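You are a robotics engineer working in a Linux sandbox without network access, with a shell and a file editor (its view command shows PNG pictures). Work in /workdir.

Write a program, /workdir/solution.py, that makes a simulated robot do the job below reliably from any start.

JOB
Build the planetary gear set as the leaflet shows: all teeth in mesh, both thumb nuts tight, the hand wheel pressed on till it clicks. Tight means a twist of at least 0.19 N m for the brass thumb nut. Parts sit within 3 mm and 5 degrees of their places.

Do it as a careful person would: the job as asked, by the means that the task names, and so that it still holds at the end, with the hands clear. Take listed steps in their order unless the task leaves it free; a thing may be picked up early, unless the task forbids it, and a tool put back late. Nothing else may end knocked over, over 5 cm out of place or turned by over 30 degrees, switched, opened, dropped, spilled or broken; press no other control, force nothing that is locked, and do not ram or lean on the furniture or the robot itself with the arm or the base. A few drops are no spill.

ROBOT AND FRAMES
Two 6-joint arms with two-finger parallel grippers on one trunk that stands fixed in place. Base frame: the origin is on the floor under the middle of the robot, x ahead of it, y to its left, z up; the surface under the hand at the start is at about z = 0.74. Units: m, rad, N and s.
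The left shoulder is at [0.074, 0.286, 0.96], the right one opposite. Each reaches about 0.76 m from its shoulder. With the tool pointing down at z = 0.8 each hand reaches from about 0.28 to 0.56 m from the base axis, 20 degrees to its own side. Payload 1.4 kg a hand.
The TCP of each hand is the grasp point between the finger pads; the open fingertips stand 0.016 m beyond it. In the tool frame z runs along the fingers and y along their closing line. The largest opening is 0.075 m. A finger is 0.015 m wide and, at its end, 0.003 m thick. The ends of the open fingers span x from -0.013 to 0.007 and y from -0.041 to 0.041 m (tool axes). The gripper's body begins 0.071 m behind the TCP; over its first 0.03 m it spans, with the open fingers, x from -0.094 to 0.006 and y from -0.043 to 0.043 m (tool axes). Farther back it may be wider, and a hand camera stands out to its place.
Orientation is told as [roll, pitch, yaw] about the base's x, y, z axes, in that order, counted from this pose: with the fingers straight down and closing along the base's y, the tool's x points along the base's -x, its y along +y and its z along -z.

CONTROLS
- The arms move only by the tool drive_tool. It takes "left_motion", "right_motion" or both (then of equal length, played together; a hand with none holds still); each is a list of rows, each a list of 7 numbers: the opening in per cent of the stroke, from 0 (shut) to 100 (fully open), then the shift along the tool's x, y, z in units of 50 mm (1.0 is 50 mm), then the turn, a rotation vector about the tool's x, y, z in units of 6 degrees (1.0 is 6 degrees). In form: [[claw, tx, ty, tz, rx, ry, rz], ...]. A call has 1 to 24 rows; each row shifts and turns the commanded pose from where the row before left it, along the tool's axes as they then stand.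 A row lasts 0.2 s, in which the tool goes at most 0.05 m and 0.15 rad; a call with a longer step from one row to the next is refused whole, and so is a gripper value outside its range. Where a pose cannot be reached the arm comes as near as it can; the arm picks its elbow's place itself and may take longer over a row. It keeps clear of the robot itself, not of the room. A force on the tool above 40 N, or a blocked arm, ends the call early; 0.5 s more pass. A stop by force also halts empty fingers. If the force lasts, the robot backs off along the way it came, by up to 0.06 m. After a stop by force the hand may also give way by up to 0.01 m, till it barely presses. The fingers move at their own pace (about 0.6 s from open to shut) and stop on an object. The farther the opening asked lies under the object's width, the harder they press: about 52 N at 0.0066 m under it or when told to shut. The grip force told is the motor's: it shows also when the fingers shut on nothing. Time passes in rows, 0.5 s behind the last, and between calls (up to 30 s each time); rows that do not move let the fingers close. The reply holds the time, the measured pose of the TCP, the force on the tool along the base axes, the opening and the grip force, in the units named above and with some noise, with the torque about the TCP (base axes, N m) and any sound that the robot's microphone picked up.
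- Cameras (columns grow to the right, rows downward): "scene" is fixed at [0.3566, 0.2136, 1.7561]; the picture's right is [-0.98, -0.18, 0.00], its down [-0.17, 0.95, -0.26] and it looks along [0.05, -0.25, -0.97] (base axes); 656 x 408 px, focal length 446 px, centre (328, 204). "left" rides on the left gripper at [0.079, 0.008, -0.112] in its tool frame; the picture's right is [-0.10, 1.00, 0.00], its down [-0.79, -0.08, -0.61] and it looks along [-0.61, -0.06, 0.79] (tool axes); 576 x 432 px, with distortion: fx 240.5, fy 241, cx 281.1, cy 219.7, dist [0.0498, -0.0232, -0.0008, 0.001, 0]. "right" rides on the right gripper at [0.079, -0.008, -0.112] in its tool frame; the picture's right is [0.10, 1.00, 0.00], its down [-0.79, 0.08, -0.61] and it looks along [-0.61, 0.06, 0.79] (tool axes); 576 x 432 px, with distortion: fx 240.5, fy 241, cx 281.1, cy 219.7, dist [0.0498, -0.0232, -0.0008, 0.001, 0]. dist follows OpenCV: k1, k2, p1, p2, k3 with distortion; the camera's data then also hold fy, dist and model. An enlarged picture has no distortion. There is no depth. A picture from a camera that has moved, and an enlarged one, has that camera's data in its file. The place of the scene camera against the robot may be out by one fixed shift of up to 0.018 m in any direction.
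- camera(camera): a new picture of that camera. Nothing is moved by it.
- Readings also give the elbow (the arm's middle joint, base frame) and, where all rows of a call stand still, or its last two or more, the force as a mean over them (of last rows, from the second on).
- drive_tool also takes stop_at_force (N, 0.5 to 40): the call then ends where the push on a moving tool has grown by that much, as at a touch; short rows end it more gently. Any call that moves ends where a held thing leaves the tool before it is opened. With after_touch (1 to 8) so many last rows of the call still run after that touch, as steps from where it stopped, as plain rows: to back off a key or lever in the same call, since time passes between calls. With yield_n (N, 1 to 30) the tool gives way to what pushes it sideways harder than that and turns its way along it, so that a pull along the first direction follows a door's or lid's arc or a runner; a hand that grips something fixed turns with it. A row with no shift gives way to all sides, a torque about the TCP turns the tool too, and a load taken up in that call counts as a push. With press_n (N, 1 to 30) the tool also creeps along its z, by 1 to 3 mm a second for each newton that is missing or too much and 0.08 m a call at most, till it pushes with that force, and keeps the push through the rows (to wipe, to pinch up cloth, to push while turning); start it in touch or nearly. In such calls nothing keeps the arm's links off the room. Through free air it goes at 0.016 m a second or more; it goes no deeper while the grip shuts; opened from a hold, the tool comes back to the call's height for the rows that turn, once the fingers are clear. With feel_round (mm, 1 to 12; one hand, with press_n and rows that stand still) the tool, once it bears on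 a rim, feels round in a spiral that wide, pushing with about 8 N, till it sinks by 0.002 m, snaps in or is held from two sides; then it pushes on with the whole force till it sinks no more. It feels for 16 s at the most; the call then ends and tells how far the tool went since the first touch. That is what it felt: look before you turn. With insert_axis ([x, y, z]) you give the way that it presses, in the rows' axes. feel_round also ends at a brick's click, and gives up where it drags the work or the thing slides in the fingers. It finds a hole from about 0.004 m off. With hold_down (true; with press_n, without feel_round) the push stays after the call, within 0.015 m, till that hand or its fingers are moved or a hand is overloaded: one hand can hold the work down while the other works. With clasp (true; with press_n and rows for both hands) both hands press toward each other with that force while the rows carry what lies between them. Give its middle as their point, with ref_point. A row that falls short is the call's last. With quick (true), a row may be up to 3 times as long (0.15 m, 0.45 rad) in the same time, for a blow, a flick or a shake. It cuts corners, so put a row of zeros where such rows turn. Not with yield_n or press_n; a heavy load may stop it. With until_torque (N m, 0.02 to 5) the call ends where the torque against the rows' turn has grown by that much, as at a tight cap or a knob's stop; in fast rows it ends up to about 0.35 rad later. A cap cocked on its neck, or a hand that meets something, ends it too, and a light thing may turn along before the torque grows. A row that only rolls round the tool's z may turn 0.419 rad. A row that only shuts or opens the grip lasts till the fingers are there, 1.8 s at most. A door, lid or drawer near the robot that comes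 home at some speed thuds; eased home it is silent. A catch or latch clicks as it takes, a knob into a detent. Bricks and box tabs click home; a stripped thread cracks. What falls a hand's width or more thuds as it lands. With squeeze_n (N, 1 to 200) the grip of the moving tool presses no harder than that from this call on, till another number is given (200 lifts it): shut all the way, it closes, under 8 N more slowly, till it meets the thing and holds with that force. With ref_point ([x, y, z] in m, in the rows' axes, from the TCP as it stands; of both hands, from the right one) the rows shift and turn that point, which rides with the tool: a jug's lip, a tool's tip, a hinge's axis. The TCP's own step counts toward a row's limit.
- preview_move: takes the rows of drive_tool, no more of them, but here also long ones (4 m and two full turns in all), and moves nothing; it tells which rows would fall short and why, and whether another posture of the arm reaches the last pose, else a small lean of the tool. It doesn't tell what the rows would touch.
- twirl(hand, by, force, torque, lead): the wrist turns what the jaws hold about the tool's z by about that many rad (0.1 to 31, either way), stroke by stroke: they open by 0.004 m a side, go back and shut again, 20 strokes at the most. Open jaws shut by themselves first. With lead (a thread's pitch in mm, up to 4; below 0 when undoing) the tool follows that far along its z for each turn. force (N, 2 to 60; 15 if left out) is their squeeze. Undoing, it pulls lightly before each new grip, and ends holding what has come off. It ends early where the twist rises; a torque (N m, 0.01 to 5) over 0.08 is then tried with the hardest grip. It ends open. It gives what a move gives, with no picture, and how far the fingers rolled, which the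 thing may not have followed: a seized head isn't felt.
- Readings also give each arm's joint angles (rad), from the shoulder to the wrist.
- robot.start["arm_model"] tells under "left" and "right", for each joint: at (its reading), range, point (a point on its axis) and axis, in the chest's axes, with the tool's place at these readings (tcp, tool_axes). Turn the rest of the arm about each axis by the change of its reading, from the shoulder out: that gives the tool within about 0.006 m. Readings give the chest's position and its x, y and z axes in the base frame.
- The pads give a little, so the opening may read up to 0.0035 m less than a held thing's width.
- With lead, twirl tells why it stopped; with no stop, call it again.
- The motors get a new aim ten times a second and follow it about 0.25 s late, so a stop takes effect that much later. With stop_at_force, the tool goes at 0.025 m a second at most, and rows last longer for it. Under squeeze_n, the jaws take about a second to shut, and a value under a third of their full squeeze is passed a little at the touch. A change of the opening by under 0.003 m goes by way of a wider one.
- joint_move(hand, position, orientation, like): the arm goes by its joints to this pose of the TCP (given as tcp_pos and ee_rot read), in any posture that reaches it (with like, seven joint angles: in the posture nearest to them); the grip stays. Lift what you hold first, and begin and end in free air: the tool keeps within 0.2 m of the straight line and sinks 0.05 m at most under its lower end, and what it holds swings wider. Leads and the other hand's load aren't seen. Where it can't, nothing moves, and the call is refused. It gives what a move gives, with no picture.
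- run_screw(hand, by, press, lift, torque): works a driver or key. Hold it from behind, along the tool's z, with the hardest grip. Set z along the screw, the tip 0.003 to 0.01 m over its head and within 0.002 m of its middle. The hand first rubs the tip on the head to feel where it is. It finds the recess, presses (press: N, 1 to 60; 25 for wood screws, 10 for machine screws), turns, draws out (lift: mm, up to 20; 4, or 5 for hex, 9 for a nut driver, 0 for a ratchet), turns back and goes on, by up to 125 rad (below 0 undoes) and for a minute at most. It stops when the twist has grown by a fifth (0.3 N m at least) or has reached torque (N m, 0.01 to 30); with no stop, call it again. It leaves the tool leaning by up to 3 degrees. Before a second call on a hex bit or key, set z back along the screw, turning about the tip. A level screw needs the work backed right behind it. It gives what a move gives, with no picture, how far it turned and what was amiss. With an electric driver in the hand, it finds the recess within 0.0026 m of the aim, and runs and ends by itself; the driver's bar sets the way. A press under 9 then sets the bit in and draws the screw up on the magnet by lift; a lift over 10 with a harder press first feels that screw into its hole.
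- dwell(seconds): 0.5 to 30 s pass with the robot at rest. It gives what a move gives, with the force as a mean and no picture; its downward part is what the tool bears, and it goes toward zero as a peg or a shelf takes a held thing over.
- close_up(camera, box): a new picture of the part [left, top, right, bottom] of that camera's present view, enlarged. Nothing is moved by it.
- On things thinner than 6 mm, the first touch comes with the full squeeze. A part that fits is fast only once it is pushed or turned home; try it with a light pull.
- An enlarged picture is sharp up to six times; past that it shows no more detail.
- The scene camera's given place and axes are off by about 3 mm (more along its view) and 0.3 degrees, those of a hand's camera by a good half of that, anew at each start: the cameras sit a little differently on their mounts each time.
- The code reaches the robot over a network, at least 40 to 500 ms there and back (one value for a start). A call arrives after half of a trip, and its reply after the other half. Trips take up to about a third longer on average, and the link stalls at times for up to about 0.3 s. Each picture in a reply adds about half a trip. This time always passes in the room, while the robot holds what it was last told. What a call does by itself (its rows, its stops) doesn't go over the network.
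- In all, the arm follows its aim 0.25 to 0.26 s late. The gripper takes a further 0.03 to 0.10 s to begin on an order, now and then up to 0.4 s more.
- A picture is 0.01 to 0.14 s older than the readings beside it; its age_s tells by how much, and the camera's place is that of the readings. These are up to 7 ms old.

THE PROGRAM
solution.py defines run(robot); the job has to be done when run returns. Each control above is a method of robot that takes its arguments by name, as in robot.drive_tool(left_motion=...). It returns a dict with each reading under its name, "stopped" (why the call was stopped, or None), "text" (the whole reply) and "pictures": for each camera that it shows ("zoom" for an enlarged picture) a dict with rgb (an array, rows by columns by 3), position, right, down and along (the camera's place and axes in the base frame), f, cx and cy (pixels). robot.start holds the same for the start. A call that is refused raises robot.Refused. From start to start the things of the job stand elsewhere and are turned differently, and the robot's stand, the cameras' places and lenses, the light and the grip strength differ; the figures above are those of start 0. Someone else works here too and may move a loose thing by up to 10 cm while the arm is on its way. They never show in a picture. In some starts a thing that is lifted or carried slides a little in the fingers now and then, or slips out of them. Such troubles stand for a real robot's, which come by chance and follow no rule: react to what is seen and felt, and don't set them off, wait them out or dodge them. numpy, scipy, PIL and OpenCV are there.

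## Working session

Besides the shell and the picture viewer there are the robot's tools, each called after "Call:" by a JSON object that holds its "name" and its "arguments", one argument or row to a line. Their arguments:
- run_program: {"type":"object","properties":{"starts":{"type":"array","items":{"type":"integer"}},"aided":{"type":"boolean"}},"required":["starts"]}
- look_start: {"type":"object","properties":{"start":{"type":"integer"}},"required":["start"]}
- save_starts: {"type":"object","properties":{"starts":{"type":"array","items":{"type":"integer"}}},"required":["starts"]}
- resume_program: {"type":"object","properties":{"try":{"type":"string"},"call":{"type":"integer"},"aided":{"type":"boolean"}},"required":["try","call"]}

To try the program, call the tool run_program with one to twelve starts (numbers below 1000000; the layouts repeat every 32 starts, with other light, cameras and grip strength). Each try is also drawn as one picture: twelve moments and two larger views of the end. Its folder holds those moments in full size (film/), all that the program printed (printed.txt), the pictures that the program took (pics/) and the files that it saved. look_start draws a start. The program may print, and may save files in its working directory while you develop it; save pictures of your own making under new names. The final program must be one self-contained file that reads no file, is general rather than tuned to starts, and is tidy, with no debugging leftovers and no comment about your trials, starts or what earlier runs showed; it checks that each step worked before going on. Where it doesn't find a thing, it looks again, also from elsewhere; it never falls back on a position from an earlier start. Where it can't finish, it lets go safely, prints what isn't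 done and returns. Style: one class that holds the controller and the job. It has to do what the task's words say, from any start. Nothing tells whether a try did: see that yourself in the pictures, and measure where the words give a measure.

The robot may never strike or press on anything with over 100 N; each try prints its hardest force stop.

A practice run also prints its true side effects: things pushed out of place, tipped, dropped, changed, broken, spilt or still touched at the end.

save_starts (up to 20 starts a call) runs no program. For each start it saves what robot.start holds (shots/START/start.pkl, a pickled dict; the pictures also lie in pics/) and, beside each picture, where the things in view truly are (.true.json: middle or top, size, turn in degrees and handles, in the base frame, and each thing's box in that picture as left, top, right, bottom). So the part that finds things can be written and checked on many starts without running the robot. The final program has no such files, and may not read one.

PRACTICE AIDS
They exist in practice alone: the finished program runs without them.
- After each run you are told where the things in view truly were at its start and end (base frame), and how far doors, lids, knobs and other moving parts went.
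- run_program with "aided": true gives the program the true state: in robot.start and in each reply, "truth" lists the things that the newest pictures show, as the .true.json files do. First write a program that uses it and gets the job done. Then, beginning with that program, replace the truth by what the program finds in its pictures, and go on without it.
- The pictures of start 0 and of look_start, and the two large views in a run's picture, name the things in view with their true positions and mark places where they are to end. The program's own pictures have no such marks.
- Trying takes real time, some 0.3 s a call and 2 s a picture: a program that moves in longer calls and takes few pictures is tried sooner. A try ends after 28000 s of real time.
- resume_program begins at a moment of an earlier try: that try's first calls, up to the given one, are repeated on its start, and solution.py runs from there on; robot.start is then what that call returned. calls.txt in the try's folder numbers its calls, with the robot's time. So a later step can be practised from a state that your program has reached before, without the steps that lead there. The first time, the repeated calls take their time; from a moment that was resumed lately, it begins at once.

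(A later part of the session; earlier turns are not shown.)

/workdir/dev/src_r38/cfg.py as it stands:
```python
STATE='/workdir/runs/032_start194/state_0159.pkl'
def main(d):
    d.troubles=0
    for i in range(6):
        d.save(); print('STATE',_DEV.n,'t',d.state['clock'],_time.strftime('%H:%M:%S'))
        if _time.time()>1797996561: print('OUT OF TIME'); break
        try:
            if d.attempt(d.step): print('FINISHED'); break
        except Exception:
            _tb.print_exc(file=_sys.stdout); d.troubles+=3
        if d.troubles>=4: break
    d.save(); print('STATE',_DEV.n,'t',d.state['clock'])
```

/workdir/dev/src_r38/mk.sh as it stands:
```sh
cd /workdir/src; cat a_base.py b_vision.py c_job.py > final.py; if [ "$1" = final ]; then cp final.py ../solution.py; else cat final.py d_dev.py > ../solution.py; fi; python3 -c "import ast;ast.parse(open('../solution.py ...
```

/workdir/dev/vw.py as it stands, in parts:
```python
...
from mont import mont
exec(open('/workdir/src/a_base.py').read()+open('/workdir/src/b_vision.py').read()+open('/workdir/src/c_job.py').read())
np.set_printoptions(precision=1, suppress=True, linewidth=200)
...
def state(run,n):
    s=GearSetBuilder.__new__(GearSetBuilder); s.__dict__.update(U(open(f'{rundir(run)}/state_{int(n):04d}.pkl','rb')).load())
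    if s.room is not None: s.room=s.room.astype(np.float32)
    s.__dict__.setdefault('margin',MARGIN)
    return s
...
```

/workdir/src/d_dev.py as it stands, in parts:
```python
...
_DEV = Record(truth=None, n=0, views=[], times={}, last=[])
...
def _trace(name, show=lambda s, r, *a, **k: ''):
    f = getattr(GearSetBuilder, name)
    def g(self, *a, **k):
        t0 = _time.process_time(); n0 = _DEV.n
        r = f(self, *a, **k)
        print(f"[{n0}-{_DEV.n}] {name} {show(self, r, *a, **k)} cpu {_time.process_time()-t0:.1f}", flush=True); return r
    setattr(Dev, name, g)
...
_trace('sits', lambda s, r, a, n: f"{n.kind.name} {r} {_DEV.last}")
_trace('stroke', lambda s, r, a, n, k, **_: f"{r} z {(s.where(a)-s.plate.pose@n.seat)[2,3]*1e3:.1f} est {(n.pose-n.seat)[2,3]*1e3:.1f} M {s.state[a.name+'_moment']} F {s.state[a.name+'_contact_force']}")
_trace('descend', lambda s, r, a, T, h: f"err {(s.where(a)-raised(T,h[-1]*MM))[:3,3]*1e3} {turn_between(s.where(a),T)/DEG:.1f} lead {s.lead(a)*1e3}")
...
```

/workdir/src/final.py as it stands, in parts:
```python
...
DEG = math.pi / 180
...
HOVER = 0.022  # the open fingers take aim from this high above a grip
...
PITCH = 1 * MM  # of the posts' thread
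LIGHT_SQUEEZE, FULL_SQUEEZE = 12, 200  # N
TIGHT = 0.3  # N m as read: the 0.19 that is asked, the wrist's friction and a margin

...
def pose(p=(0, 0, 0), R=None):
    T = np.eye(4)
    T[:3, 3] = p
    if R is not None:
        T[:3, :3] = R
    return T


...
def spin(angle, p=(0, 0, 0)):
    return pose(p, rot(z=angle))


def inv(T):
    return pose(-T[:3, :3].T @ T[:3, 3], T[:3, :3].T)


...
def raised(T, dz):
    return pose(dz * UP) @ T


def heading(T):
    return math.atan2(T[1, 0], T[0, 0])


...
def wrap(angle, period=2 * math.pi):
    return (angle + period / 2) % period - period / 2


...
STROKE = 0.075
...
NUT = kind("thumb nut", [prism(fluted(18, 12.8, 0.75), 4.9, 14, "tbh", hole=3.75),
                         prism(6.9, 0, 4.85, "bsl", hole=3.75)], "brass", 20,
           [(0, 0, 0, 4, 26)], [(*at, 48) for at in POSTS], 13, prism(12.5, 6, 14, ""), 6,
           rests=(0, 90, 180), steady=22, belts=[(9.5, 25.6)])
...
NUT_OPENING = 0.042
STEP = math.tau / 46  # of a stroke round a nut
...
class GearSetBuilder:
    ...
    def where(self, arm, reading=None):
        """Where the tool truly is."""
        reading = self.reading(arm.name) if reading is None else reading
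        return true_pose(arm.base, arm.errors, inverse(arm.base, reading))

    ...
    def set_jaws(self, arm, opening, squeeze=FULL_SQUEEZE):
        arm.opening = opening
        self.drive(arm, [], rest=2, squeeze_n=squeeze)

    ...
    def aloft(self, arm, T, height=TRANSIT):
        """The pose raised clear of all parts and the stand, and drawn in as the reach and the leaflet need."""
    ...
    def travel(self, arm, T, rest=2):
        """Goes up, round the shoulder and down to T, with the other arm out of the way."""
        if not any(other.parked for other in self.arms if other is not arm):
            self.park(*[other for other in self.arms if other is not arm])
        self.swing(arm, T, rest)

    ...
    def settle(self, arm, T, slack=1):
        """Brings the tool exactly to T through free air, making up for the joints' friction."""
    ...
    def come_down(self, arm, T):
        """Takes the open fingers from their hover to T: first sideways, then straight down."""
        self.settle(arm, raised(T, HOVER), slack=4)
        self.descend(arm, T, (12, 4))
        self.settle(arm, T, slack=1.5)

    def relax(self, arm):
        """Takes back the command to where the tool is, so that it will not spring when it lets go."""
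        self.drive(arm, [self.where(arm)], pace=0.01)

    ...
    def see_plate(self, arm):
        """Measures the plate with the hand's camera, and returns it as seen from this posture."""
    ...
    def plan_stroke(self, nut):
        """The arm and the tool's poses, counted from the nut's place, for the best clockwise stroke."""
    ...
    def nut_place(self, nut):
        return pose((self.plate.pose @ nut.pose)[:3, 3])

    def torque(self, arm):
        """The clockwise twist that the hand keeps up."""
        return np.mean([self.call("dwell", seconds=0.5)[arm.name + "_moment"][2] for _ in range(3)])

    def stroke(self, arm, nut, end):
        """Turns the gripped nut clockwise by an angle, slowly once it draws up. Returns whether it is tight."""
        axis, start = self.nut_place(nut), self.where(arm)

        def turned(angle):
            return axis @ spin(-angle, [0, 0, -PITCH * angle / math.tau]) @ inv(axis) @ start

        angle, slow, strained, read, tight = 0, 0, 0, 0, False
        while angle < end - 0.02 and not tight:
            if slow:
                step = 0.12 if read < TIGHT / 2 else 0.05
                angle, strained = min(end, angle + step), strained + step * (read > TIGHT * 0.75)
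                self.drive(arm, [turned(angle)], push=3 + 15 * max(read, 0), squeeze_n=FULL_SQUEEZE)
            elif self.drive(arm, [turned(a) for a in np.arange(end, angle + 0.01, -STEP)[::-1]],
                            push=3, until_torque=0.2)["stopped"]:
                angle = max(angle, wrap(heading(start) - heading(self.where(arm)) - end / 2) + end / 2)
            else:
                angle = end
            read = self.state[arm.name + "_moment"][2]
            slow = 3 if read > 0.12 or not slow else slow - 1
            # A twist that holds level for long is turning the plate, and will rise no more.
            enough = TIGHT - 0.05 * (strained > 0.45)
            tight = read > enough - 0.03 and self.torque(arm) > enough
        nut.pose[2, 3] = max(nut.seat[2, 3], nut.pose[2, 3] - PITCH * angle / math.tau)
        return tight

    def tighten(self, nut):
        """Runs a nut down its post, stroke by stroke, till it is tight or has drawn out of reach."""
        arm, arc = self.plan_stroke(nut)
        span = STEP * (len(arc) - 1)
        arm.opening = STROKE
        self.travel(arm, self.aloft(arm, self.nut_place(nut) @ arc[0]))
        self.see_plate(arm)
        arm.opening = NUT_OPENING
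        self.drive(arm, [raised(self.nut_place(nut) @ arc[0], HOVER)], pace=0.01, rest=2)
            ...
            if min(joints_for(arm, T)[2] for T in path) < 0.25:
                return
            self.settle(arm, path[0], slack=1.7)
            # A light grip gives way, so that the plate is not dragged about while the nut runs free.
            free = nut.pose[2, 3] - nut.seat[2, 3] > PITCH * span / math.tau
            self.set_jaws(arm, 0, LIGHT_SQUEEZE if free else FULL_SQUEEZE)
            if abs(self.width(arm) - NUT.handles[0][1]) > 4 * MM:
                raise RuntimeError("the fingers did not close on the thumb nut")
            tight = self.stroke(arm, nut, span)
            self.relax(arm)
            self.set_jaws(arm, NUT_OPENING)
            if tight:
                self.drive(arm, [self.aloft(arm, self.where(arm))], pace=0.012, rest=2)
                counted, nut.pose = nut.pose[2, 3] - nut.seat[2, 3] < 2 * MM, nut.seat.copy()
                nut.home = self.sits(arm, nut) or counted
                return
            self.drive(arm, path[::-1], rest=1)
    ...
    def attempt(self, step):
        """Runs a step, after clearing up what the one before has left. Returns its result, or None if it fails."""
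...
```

```bash
cd /workdir && python3 - <<'E'
p='src/c_job.py'; s=open(p).read()
old=s[s.index("    def stroke(self, arm, nut, end):"):s.index("    def tighten(self, nut):")]
new='''    def stroke(self, arm, nut, end, push):
        """Turns the gripped nut clockwise by an angle, slowly once it draws up. Returns whether it is tight.

        The longer the nut resists, the harder the hand bears down, so that the plate does not turn along.
        """
        axis, start = self.nut_place(nut), self.where(arm)

        def turned(angle):
            return axis @ spin(-angle, [0, 0, -PITCH * angle / math.tau]) @ inv(axis) @ start

        angle, slow, strained, read, tight = 0, 0, 0, 0, False
        while angle < end - 0.02 and not tight:
            if slow:
                step = 0.12 if read < TIGHT / 2 else 0.06
                angle, strained = min(end, angle + step), strained + step * (read > TIGHT * 0.6)
                self.drive(arm, [turned(angle)], push=min(push + 10 * max(read, 0) + 12 * strained, 18),
                           squeeze_n=FULL_SQUEEZE)
            elif self.drive(arm, [turned(a) for a in np.arange(end, angle + 0.01, -STEP)[::-1]],
                            push=push, until_torque=0.2)["stopped"]:
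                angle = max(angle, wrap(heading(start) - heading(self.where(arm)) - end / 2) + end / 2)
            else:
                angle = end
            read = self.state[arm.name + "_moment"][2]
            slow = 3 if read > 0.12 or not slow else slow - 1
            # A twist that holds level for long is all that the fingers can give.
            enough = TIGHT - 0.06 * (strained > 0.8)
            tight = read > enough - 0.02 and (kept := self.torque(arm)) > enough
        if tight:
            print(f"A thumb nut is tight: the wrist reads {kept:.2f} N m.")
        nut.pose[2, 3] = max(nut.seat[2, 3], nut.pose[2, 3] - PITCH * angle / math.tau)
        return tight

'''
s=s.replace(old,new).replace("tight = self.stroke(arm, nut, span)","tight = self.stroke(arm, nut, span, 3 if free else 7)")
open(p,'w').write(s)
p='src/a_base.py'; s=open(p).read()
s=s.replace("TIGHT = 0.3  #","TIGHT = 0.33  #"); open(p,'w').write(s)
p='src/d_dev.py'; s=open(p).read()
s=s.replace("_trace('stroke', lambda s, r, a, n, k, **_:","_trace('stroke', lambda s, r, a, n, k, *_:"); open(p,'w').write(s)
E
cat > dev/exp_tq2.py <<'E'
STATE='/workdir/runs/032_start161/state_0686.pkl'
def main(d):
    nut=[p for p in d.fitted if p.kind is NUT][-1]
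    arm,arc=d.plan_stroke(nut)
    arm.opening=STROKE
    d.travel(arm,d.aloft(arm,d.nut_place(nut)@arc[0])); d.see_plate(arm)
    arm.opening=NUT_OPENING
    d.drive(arm,[raised(d.nut_place(nut)@arc[0],HOVER)],pace=0.01,rest=2)
    d.come_down(arm,d.nut_place(nut)@arc[0]); d.see_plate(arm)
    for pushes in ([14]*2+[20]*2+[26]*8,[9]*2):
        d.settle(arm,d.nut_place(nut)@arc[0],slack=1.7)
        d.set_jaws(arm,0)
        axis,start=d.nut_place(nut),d.where(arm); angle=0
        for push in pushes:
            angle+=0.2 if push>10 else 0.08
            d.drive(arm,[axis@spin(-angle)@inv(axis)@start],push=push)
            W=d.where(arm)
            print(f"TQ {push} cmd {angle/DEG:.1f} hand {wrap(heading(start)-heading(W))/DEG:.1f} dz {(W-start)[2,3]*1e3:.1f} M {d.state[arm.name+'_moment']} F {d.state[arm.name+'_contact_force']}",flush=True)
        d.relax(arm); d.set_jaws(arm,NUT_OPENING)
        d.drive(arm,[raised(d.nut_place(nut)@G,0.004) for G in arc[:int(angle/STEP)+1][::-1]],rest=1); d.see_plate(arm)
    d.drive(arm,[d.aloft(arm,d.where(arm))],pace=0.012,rest=2)
    drive=d.drive
    def logged(arm,path,*a,**k):
        r=drive(arm,path,*a,**k)
        if k.get('push') and len(d.fitted)==11: print('   push %.1f'%k['push'],len(path),'M',d.state[arm.name+'_moment'],'F',d.state[arm.name+'_contact_force'],'z %.1f'%(1e3*d.where(arm)[2,3]),flush=True)
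        return r
    d.drive=logged
    t0=_time.time()
    for i in range(8):
        print('STATE',_DEV.n,'t',d.state['clock'],_time.strftime('%H:%M:%S'))
        if _time.time()>t0+15*60 or (len(d.fitted)==11 and all(p.home for p in d.fitted)): break
        d.attempt(d.step)
E
cp dev/exp_tq2.py src/cfg.py && sh src/mk.sh && diff dev/src_r38/final.py src/final.py; python3 -m pyflakes src/final.py 2>&1 | head; python3 -c "
import runpy
g=runpy.run_path('/workdir/solution.py'); cfg={}
exec(open('/workdir/src/cfg.py').read(),g,cfg); print('ok')"
```

```text
26c26
< TIGHT = 0.3  # N m as read: the 0.19 that is asked, the wrist's friction and a margin
---
> TIGHT = 0.33  # N m as read: the 0.19 that is asked, the wrist's friction and a margin
1619,1620c1619,1623
<     def stroke(self, arm, nut, end):
<         """Turns the gripped nut clockwise by an angle, slowly once it draws up. Returns whether it is tight."""
---
>     def stroke(self, arm, nut, end, push):
>         """Turns the gripped nut clockwise by an angle, slowly once it draws up. Returns whether it is tight.
> 
>         The longer the nut resists, the harder the hand bears down, so that the plate does not turn along.
>         """
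1629,1631c1632,1635
<                 step = 0.12 if read < TIGHT / 2 else 0.05
<                 angle, strained = min(end, angle + step), strained + step * (read > TIGHT * 0.75)
<                 self.drive(arm, [turned(angle)], push=3 + 15 * max(read, 0), squeeze_n=FULL_SQUEEZE)
---
>                 step = 0.12 if read < TIGHT / 2 else 0.06
>                 angle, strained = min(end, angle + step), strained + step * (read > TIGHT * 0.6)
>                 self.drive(arm, [turned(angle)], push=min(push + 10 * max(read, 0) + 12 * strained, 18),
>                            squeeze_n=FULL_SQUEEZE)
1633c1637
<                             push=3, until_torque=0.2)["stopped"]:
---
>                             push=push, until_torque=0.2)["stopped"]:
1639,1641c1643,1647
<             # A twist that holds level for long is turning the plate, and will rise no more.
<             enough = TIGHT - 0.05 * (strained > 0.45)
<             tight = read > enough - 0.03 and self.torque(arm) > enough
---
>             # A twist that holds level for long is all that the fingers can give.
>             enough = TIGHT - 0.06 * (strained > 0.8)
>             tight = read > enough - 0.02 and (kept := self.torque(arm)) > enough
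>         if tight:
>             print(f"A thumb nut is tight: the wrist reads {kept:.2f} N m.")
1666c1672
<             tight = self.stroke(arm, nut, span)
---
>             tight = self.stroke(arm, nut, span, 3 if free else 7)
python3.13: No module named pyflakes
ok
```

Call:
{"name": "resume_program", "arguments": {
  "try": "032_start161",
  "call": 686
}}

```text
start 161: the program ran to its end; ended at 1810 s after 238 calls; force stops 0; side effects: none; picture: runs/041_start161/film.png
truly, at the start (base frame, m): gear plate middle [0.414, 0.114, 0.77], turned -176.0 degrees; sun gear middle [0.274, 0.424, 0.764], turned -12.0 degrees; planet gear middle [0.367, -0.114, 0.752], turned -47.0 degrees; planet gear middle [0.294, -0.179, 0.752], turned 171.0 degrees; planet gear middle [0.516, -0.054, 0.752], turned 75.0 degrees; planet gear middle [0.59, -0.099, 0.752], turned -48.0 degrees; ring gear middle [0.557, 0.418, 0.751], turned -19.0 degrees; spacer sleeve middle [0.367, 0.266, 0.754], turned 155.0 degrees; spacer sleeve middle [0.322, 0.493, 0.754], turned -46.0 degrees; gear bridge middle [0.234, 0.132, 0.744], turned 80.0 degrees; brass thumb nut middle [0.574, 0.227, 0.747], turned -48.0 degrees; brass thumb nut middle [0.613, 0.137, 0.747], turned -167.0 degrees; hand wheel middle [0.568, 0.033, 0.748], turned -18.0 degrees
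truly, at the end (base frame, m): gear plate middle [0.358, 0.048, 0.77], turned -175.0 degrees; planet gear middle [0.334, 0.02, 0.764], turned -159.0 degrees; planet gear middle [0.385, 0.025, 0.764], turned 81.0 degrees; planet gear middle [0.38, 0.075, 0.764], turned -39.0 degrees; ring gear middle [0.357, 0.048, 0.763], turned 25.0 degrees; gear bridge middle [0.358, 0.048, 0.784], turned 5.0 degrees; brass thumb nut middle [0.272, 0.04, 0.795], turned 87.0 degrees; brass thumb nut middle [0.443, 0.056, 0.795], turned 129.0 degrees; hand wheel middle [0.568, 0.033, 0.748], turned -18.0 degrees; gear set leaflet middle [0.769, 0.092, 0.873], turned -84.0 degrees
fitted 11 troubles 3 MB 202 TIMES {'drive_tool': [183.0, 830.0, 480.0], 'joint_move': [1.0, 1.0, 1.0], 'close_up': [42.0, 54.0, 0.0], 'dwell': [12.0, 75.0, 16.0]} cpu 47 wall 1006 05:34:58
```

```bash
cd /workdir && ls runs | tail -2 && grep -v "settle\|descend" runs/041_start161/log.txt | cut -c1-180
```

```text
040_start161
041_start161
[686-686] plan_stroke ('stroke', 0, 0) n 24 r 325 cpu 0.3
   [693] plate 0.74/473 d [ 1.1 -2.6  0.3] r [0.  0.1 0.2] at (344.0 47.0 740.3 yaw 5.5 lean 0.1)
   [698] plate 0.73/500 d [0.9 0.4 0.3] r [0.  0.1 0.2] at (345.0 47.4 740.3 yaw 5.7 lean 0.1)
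TQ 14 cmd 11.5 hand 8.1 dz -1.1 M [0.13, -0.08, 0.55] F [-0.6, -0.9, 15.1]
TQ 14 cmd 22.9 hand 18.7 dz -1.2 M [0.16, -0.1, 0.74] F [-1.7, 0.3, 13.1]
TQ 20 cmd 34.4 hand 30.9 dz -2.2 M [-0.06, -0.22, 0.57] F [-2.5, 1.4, 18.5]
TQ 20 cmd 45.8 hand 40.9 dz -2.9 M [-0.11, -0.11, 0.62] F [-1.6, 0.4, 19.0]
TQ 26 cmd 57.3 hand 52.5 dz -3.8 M [-0.13, -0.06, 0.64] F [-1.8, 0.7, 21.9]
TQ 26 cmd 68.8 hand 65.5 dz -5.6 M [0.0, -0.03, 0.37] F [-1.5, 1.4, 21.3]
TQ 26 cmd 80.2 hand 79.3 dz -6.2 M [0.24, 0.06, 0.08] F [0.2, -0.3, 22.8]
TQ 26 cmd 91.7 hand 91.0 dz -6.0 M [0.12, -0.14, 0.07] F [-1.5, -1.3, 23.7]
TQ 26 cmd 103.1 hand 102.5 dz -6.1 M [-0.18, -0.06, 0.04] F [-1.7, 1.4, 23.1]
TQ 26 cmd 114.6 hand 113.8 dz -6.1 M [-0.01, -0.27, 0.09] F [-2.1, 1.4, 21.4]
TQ 26 cmd 126.1 hand 125.0 dz -6.2 M [0.09, -0.11, 0.07] F [-1.6, -0.7, 25.0]
TQ 26 cmd 137.5 hand 136.7 dz -6.5 M [-0.16, -0.49, 0.11] F [-2.0, 2.4, 22.3]
   [715] plate 0.79/545 d [-0.4  0.  -0.9] r [ 0.4 -0.4 -0.3] at (344.6 47.5 739.1 yaw 5.3 lean 0.5)
TQ 9 cmd 4.6 hand 1.2 dz -0.7 M [0.06, -0.05, 0.6] F [-0.5, 0.5, 9.9]
TQ 9 cmd 9.2 hand 4.9 dz -0.7 M [-0.03, -0.2, 0.68] F [-1.8, 0.4, 8.6]
   [723] plate 0.77/531 d [ 0.1 -0.4 -0.9] r [ 0.4 -0.4 -0. ] at (344.7 47.1 739.1 yaw 5.3 lean 0.6)
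STATE 724 t 1381.1 05:36:44
[724-728] survey (344.7 47.1 740.0 yaw 5.3 lean 0.0) th(600,140|0.98) ha(554,36|0.86) cpu 0.9
[728-728] free_spot thumb nut (240.0 -100.0 740.0 yaw -140.0 lean 0.0) cpu 1.0
   [731] thumb nut 0.99/230 d [-1.  -0.4 -1.5] r [ 0.  -0.  -3.8] at (598.7 139.8 738.5 yaw -3.8 lean 0.0)
   [734] thumb nut 0.98/246 d [ 0.8  0.9 -0.7] r [-0.  -0.1 -0. ] at (599.5 140.7 737.8 yaw -3.8 lean 0.1)
   [741] thumb nut 0.98/176 d [ 0.9 -1.  -0.6] r [-0.1 -0.1  0.1] at (596.1 139.5 748.2 yaw -4.0 lean 0.9)
[731-741] take thumb nut lean 0 (0, 0, 40) cost 8.5 w 24.4 cpu 0.3
[728-741] pick thumb nut left tilt 40 cost 8.5 w 24.4 cpu 0.7
   [743] thumb nut 0.98/176 d [ 1.1  0.7 -0.4] r [-0.1 -0.1 -0.2] at (238.7 -98.2 814.7 yaw -140.4 lean 0.3)
[741-750] put_down (240.0 -100.0 740.0 yaw -140.0 lean 0.0) tool [-75.1 -39.9  -0.1] r 439 cpu 0.2
STATE 750 t 1430.5 05:37:31
[750-755] survey (344.7 47.1 740.0 yaw 5.3 lean 0.0) th(243,-100|1.00) ha(554,36|0.86) cpu 1.0
   [758] thumb nut 0.97/231 d [-2.3  1.   1.6] r [ 0.1 -0.  -0.1] at (240.9 -98.6 741.6 yaw -0.1 lean 0.1)
   [761] thumb nut 0.97/225 d [ 0.2 -0.1 -0.2] r [-0.   0.2  0.1] at (241.1 -98.7 741.4 yaw -60.1 lean 0.2)
   [768] thumb nut 0.97/149 d [ 0.3 -1.2  0.6] r [-0.2  0.1 -0.2] at (238.7 -97.9 755.2 yaw -60.3 lean 0.8)
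[758-768] take thumb nut lean 0 (0, 0, 0) cost 0.5 w 24.5 cpu 0.3
[755-768] pick thumb nut left tilt 0 cost 0.5 w 24.5 cpu 0.7
   [770] thumb nut 0.99/152 d [ 0.  -0.7  0.3] r [-0.1  0.  -0.1] at (427.7 54.1 811.2 yaw 44.9 lean 0.4)
   [771] plate 0.78/601 d [-0.6  0.8  0.1] r [0.2 0.1 0.2] at (344.1 47.9 740.1 yaw 5.5 lean 0.2)
   [773] thumb nut 0.99/152 d [ 0.8 -0.9  0.2] r [-0.1  0.  -0. ] at (427.8 54.1 810.6 yaw 45.1 lean 0.3)
   [774] plate 0.79/603 d [ 0.4  0.  -0.2] r [ 0.2 -0.1 -0.1] at (344.5 47.9 739.8 yaw 5.4 lean 0.2)
[774-780] lower True err [-1.1  0.9 -0.8] 0.6 lead [ 2.2  2.9 -3.6] F [-2.3, 1.0, 0.4] cpu 0.0
[768-780] insert thumb nut ('thumb nut', 0, 0) elbow 0.87 t 1484.2 cpu 2.9
   [784] plate 0.77/590 d [-1.3 -1.  -0. ] r [ 0.3  0.1 -0.1] at (343.2 46.9 740.0 yaw 5.3 lean 0.3)
[783-785] sits thumb nut True ['0.90/213', '0.90/212', '0.92/210', '0.27/194', '0.28/191'] cpu 2.2
STATE 785 t 1488.5 05:38:40
[785-790] survey (343.2 46.9 740.0 yaw 5.3 lean 0.0) ha(554,36|0.86) cpu 0.8
[790-790] plan_stroke ('stroke', 0, 15) n 24 r 443 cpu 0.3
   [793] plate 0.79/548 d [ 1.2  2.5 -1.4] r [ 0.5 -0.   0.3] at (344.4 49.4 738.6 yaw 5.6 lean 0.5)
   [799] plate 0.82/558 d [ 0.1  0.  -1.4] r [ 0.6 -0.1 -0.1] at (344.5 49.4 738.6 yaw 5.5 lean 0.6)
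   push 3.0 23 M [0.0, -0.06, 0.01] F [-1.9, 0.4, 2.3] z 812.1
[800-801] stroke False z 24.1 est 5.5 M [0.0, -0.06, 0.01] F [-1.9, 0.4, 2.3] cpu 0.0
   [806] plate 0.84/565 d [-0.9 -1.  -1.6] r [ 0.6 -0.1 -0.2] at (343.6 48.4 738.4 yaw 5.4 lean 0.6)
   push 3.0 23 M [-0.06, -0.08, 0.03] F [-2.1, 0.9, 2.0] z 813.0
[808-809] stroke False z 25.0 est 5.0 M [-0.06, -0.08, 0.03] F [-2.1, 0.9, 2.0] cpu 0.0
   [814] plate 0.81/546 d [ 0.3  0.3 -1.3] r [ 0.5 -0.1  0.1] at (343.9 48.7 738.7 yaw 5.4 lean 0.6)
   push 3.0 23 M [-0.08, -0.13, 0.07] F [-2.0, 2.1, 2.0] z 813.5
[816-817] stroke False z 25.5 est 4.5 M [-0.08, -0.13, 0.07] F [-2.0, 2.1, 2.0] cpu 0.0
   [822] plate 0.83/561 d [-0.3 -0.3 -1.6] r [ 0.6 -0.1 -0.1] at (343.6 48.4 738.4 yaw 5.4 lean 0.6)
   push 3.0 23 M [-0.05, -0.12, 0.05] F [-1.6, 1.2, 1.8] z 814.0
[825-826] stroke False z 26.0 est 4.0 M [-0.05, -0.12, 0.05] F [-1.6, 1.2, 1.8] cpu 0.0
   [831] plate 0.82/554 d [ 0.2  0.2 -1.5] r [ 0.6 -0.1  0. ] at (343.8 48.6 738.5 yaw 5.4 lean 0.6)
   push 3.0 23 M [-0.02, -0.03, 0.02] F [-2.3, 1.6, 1.8] z 813.3
[833-834] stroke False z 25.3 est 3.5 M [-0.02, -0.03, 0.02] F [-2.3, 1.6, 1.8] cpu 0.0
   [839] plate 0.84/566 d [ 0.  -0.2 -1.5] r [ 0.6 -0.1 -0.1] at (343.9 48.4 738.5 yaw 5.3 lean 0.6)
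   push 3.0 23 M [0.04, 0.01, 0.05] F [-2.4, 1.9, 3.0] z 812.1
[841-842] stroke False z 24.1 est 3.0 M [0.04, 0.01, 0.05] F [-2.4, 1.9, 3.0] cpu 0.0
   [847] plate 0.82/557 d [-0.1  0.  -1.6] r [ 0.6 -0.1 -0. ] at (343.8 48.4 738.4 yaw 5.3 lean 0.6)
   push 3.0 23 M [0.06, 0.03, 0.04] F [-1.3, 0.0, 1.3] z 812.2
[849-850] stroke False z 24.2 est 2.5 M [0.06, 0.03, 0.04] F [-1.3, 0.0, 1.3] cpu 0.0
   [855] plate 0.82/554 d [-0.  -0.  -1.4] r [ 0.6 -0.1 -0. ] at (343.7 48.4 738.6 yaw 5.3 lean 0.6)
   push 3.0 23 M [-0.01, 0.1, 0.01] F [1.4, -0.9, 2.1] z 811.8
[857-858] stroke False z 23.8 est 2.0 M [-0.01, 0.1, 0.01] F [1.4, -0.9, 2.1] cpu 0.1
   [863] plate 0.83/558 d [ 0.4  0.4 -1.9] r [ 0.6 -0.1 -0.1] at (344.2 48.8 738.1 yaw 5.2 lean 0.6)
   push 3.0 23 M [0.03, 0.0, 0.02] F [-1.0, 1.0, 0.6] z 811.0
[865-866] stroke False z 23.0 est 1.5 M [0.03, 0.0, 0.02] F [-1.0, 1.0, 0.6] cpu 0.1
   [871] plate 0.83/555 d [-0.2 -0.5 -1.4] r [ 0.6 -0.1 -0. ] at (344.0 48.2 738.6 yaw 5.2 lean 0.6)
   push 3.0 23 M [-0.05, -0.14, 0.06] F [-3.0, 1.3, 1.5] z 811.6
[873-874] stroke False z 23.6 est 1.0 M [-0.05, -0.14, 0.06] F [-3.0, 1.3, 1.5] cpu 0.0
   [879] plate 0.83/554 d [ 0.2  0.1 -1.5] r [ 0.6 -0.1 -0. ] at (344.1 48.4 738.5 yaw 5.2 lean 0.6)
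   push 3.0 23 M [-0.06, -0.03, 0.04] F [-2.3, 1.0, 1.4] z 809.9
[881-882] stroke False z 21.9 est 0.5 M [-0.06, -0.03, 0.04] F [-2.3, 1.0, 1.4] cpu 0.1
   [887] plate 0.80/529 d [ 0.7  0.1 -1.5] r [ 0.5 -0.2  0. ] at (344.8 48.5 738.5 yaw 5.2 lean 0.5)
   push 7.0 23 M [-0.22, -0.32, -0.01] F [-2.0, 1.8, 5.2] z 810.5
[890-891] stroke False z 22.5 est 0.0 M [-0.22, -0.32, -0.01] F [-2.0, 1.8, 5.2] cpu 0.1
   [896] plate 0.83/555 d [-0.2 -0.1 -1.5] r [ 0.6 -0.1 -0.1] at (344.6 48.3 738.5 yaw 5.1 lean 0.6)
   [899] !! stopped in row 3 (left hand): the torque grew by the amount asked; the commanded pose is now the measured one | ["left joints allow a turn about the tool's z of: [3.491
   push 7.0 23 M [-0.1, -0.04, -0.09] F [-1.1, 1.6, -2.4] z 811.6
   push 7.0 1 M [-0.1, -0.21, 0.28] F [-1.0, 0.1, 8.1] z 810.4
   push 10.5 1 M [0.04, -0.04, 0.32] F [-1.3, 0.4, 11.1] z 810.0
   push 11.6 1 M [0.09, 0.03, 0.25] F [-0.9, 0.0, 12.1] z 810.1
   push 11.7 1 M [-0.04, -0.07, 0.3] F [-0.5, -0.3, 12.8] z 810.1
   push 12.9 1 M [0.18, 0.08, 0.3] F [0.1, -1.7, 14.7] z 809.7
   push 13.6 1 M [0.14, -0.04, 0.46] F [-0.9, 0.0, 13.8] z 809.8
   push 15.9 1 M [0.09, -0.11, 0.41] F [-0.1, -0.7, 15.7] z 809.6
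   push 16.1 1 M [-0.12, -0.23, 0.55] F [-3.1, 1.9, 16.0] z 809.3
A thumb nut is tight: the wrist reads 0.35 N m.
[898-919] stroke True z 21.2 est 0.0 M [-0.11, 0.02, 0.29] F [-0.7, 0.9, 15.3] cpu 0.1
   [923] plate 0.82/337 d [-0.4 -0.3 -0.6] r [ 0.1 -0.1  0.5] at (344.2 48.1 739.4 yaw 5.6 lean 0.1)
[922-924] sits thumb nut True ['0.95/232', '0.96/232', '0.95/232', '0.16/232', '0.33/232'] cpu 2.1
STATE 924 t 1807.0 05:51:44
```

```bash
cd /workdir && python3 - <<'E'
p='src/c_job.py'; s=open(p).read()
s=s.replace("12 * strained, 18)","12 * strained, 16)").replace("enough = TIGHT - 0.06 * (strained > 0.8)","enough = TIGHT - 0.05 * (strained > 0.6)").replace("tight = read > enough - 0.02 and","tight = read > enough - 0.03 and")
open(p,'w').write(s)
p='src/a_base.py'; s=open(p).read()
s=s.replace("TIGHT = 0.33  #","TIGHT = 0.3  #"); open(p,'w').write(s)
E
sh src/mk.sh final && diff dev/src_r38/final.py solution.py; awk 'length>120' solution.py | wc -l; grep -c "_DEV\|cfg" solution.py; md5sum solution.py; mkdir -p dev/src_r42 && cp src/*.py src/mk.sh dev/src_r42/
```

```text
1619,1620c1619,1623
<     def stroke(self, arm, nut, end):
<         """Turns the gripped nut clockwise by an angle, slowly once it draws up. Returns whether it is tight."""
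---
>     def stroke(self, arm, nut, end, push):
>         """Turns the gripped nut clockwise by an angle, slowly once it draws up. Returns whether it is tight.
> 
>         The longer the nut resists, the harder the hand bears down, so that the plate does not turn along.
>         """
1629,1631c1632,1635
<                 step = 0.12 if read < TIGHT / 2 else 0.05
<                 angle, strained = min(end, angle + step), strained + step * (read > TIGHT * 0.75)
<                 self.drive(arm, [turned(angle)], push=3 + 15 * max(read, 0), squeeze_n=FULL_SQUEEZE)
---
>                 step = 0.12 if read < TIGHT / 2 else 0.06
>                 angle, strained = min(end, angle + step), strained + step * (read > TIGHT * 0.6)
>                 self.drive(arm, [turned(angle)], push=min(push + 10 * max(read, 0) + 12 * strained, 16),
>                            squeeze_n=FULL_SQUEEZE)
1633c1637
<                             push=3, until_torque=0.2)["stopped"]:
---
>                             push=push, until_torque=0.2)["stopped"]:
1639,1641c1643,1647
<             # A twist that holds level for long is turning the plate, and will rise no more.
<             enough = TIGHT - 0.05 * (strained > 0.45)
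<             tight = read > enough - 0.03 and self.torque(arm) > enough
---
>             # A twist that holds level for long is all that the fingers can give.
>             enough = TIGHT - 0.05 * (strained > 0.6)
>             tight = read > enough - 0.03 and (kept := self.torque(arm)) > enough
>         if tight:
>             print(f"A thumb nut is tight: the wrist reads {kept:.2f} N m.")
1666c1672
<             tight = self.stroke(arm, nut, span)
---
>             tight = self.stroke(arm, nut, span, 3 if free else 7)
0
0
9ef97e7a7b934c62344f3dd06db2ea79  solution.py
```

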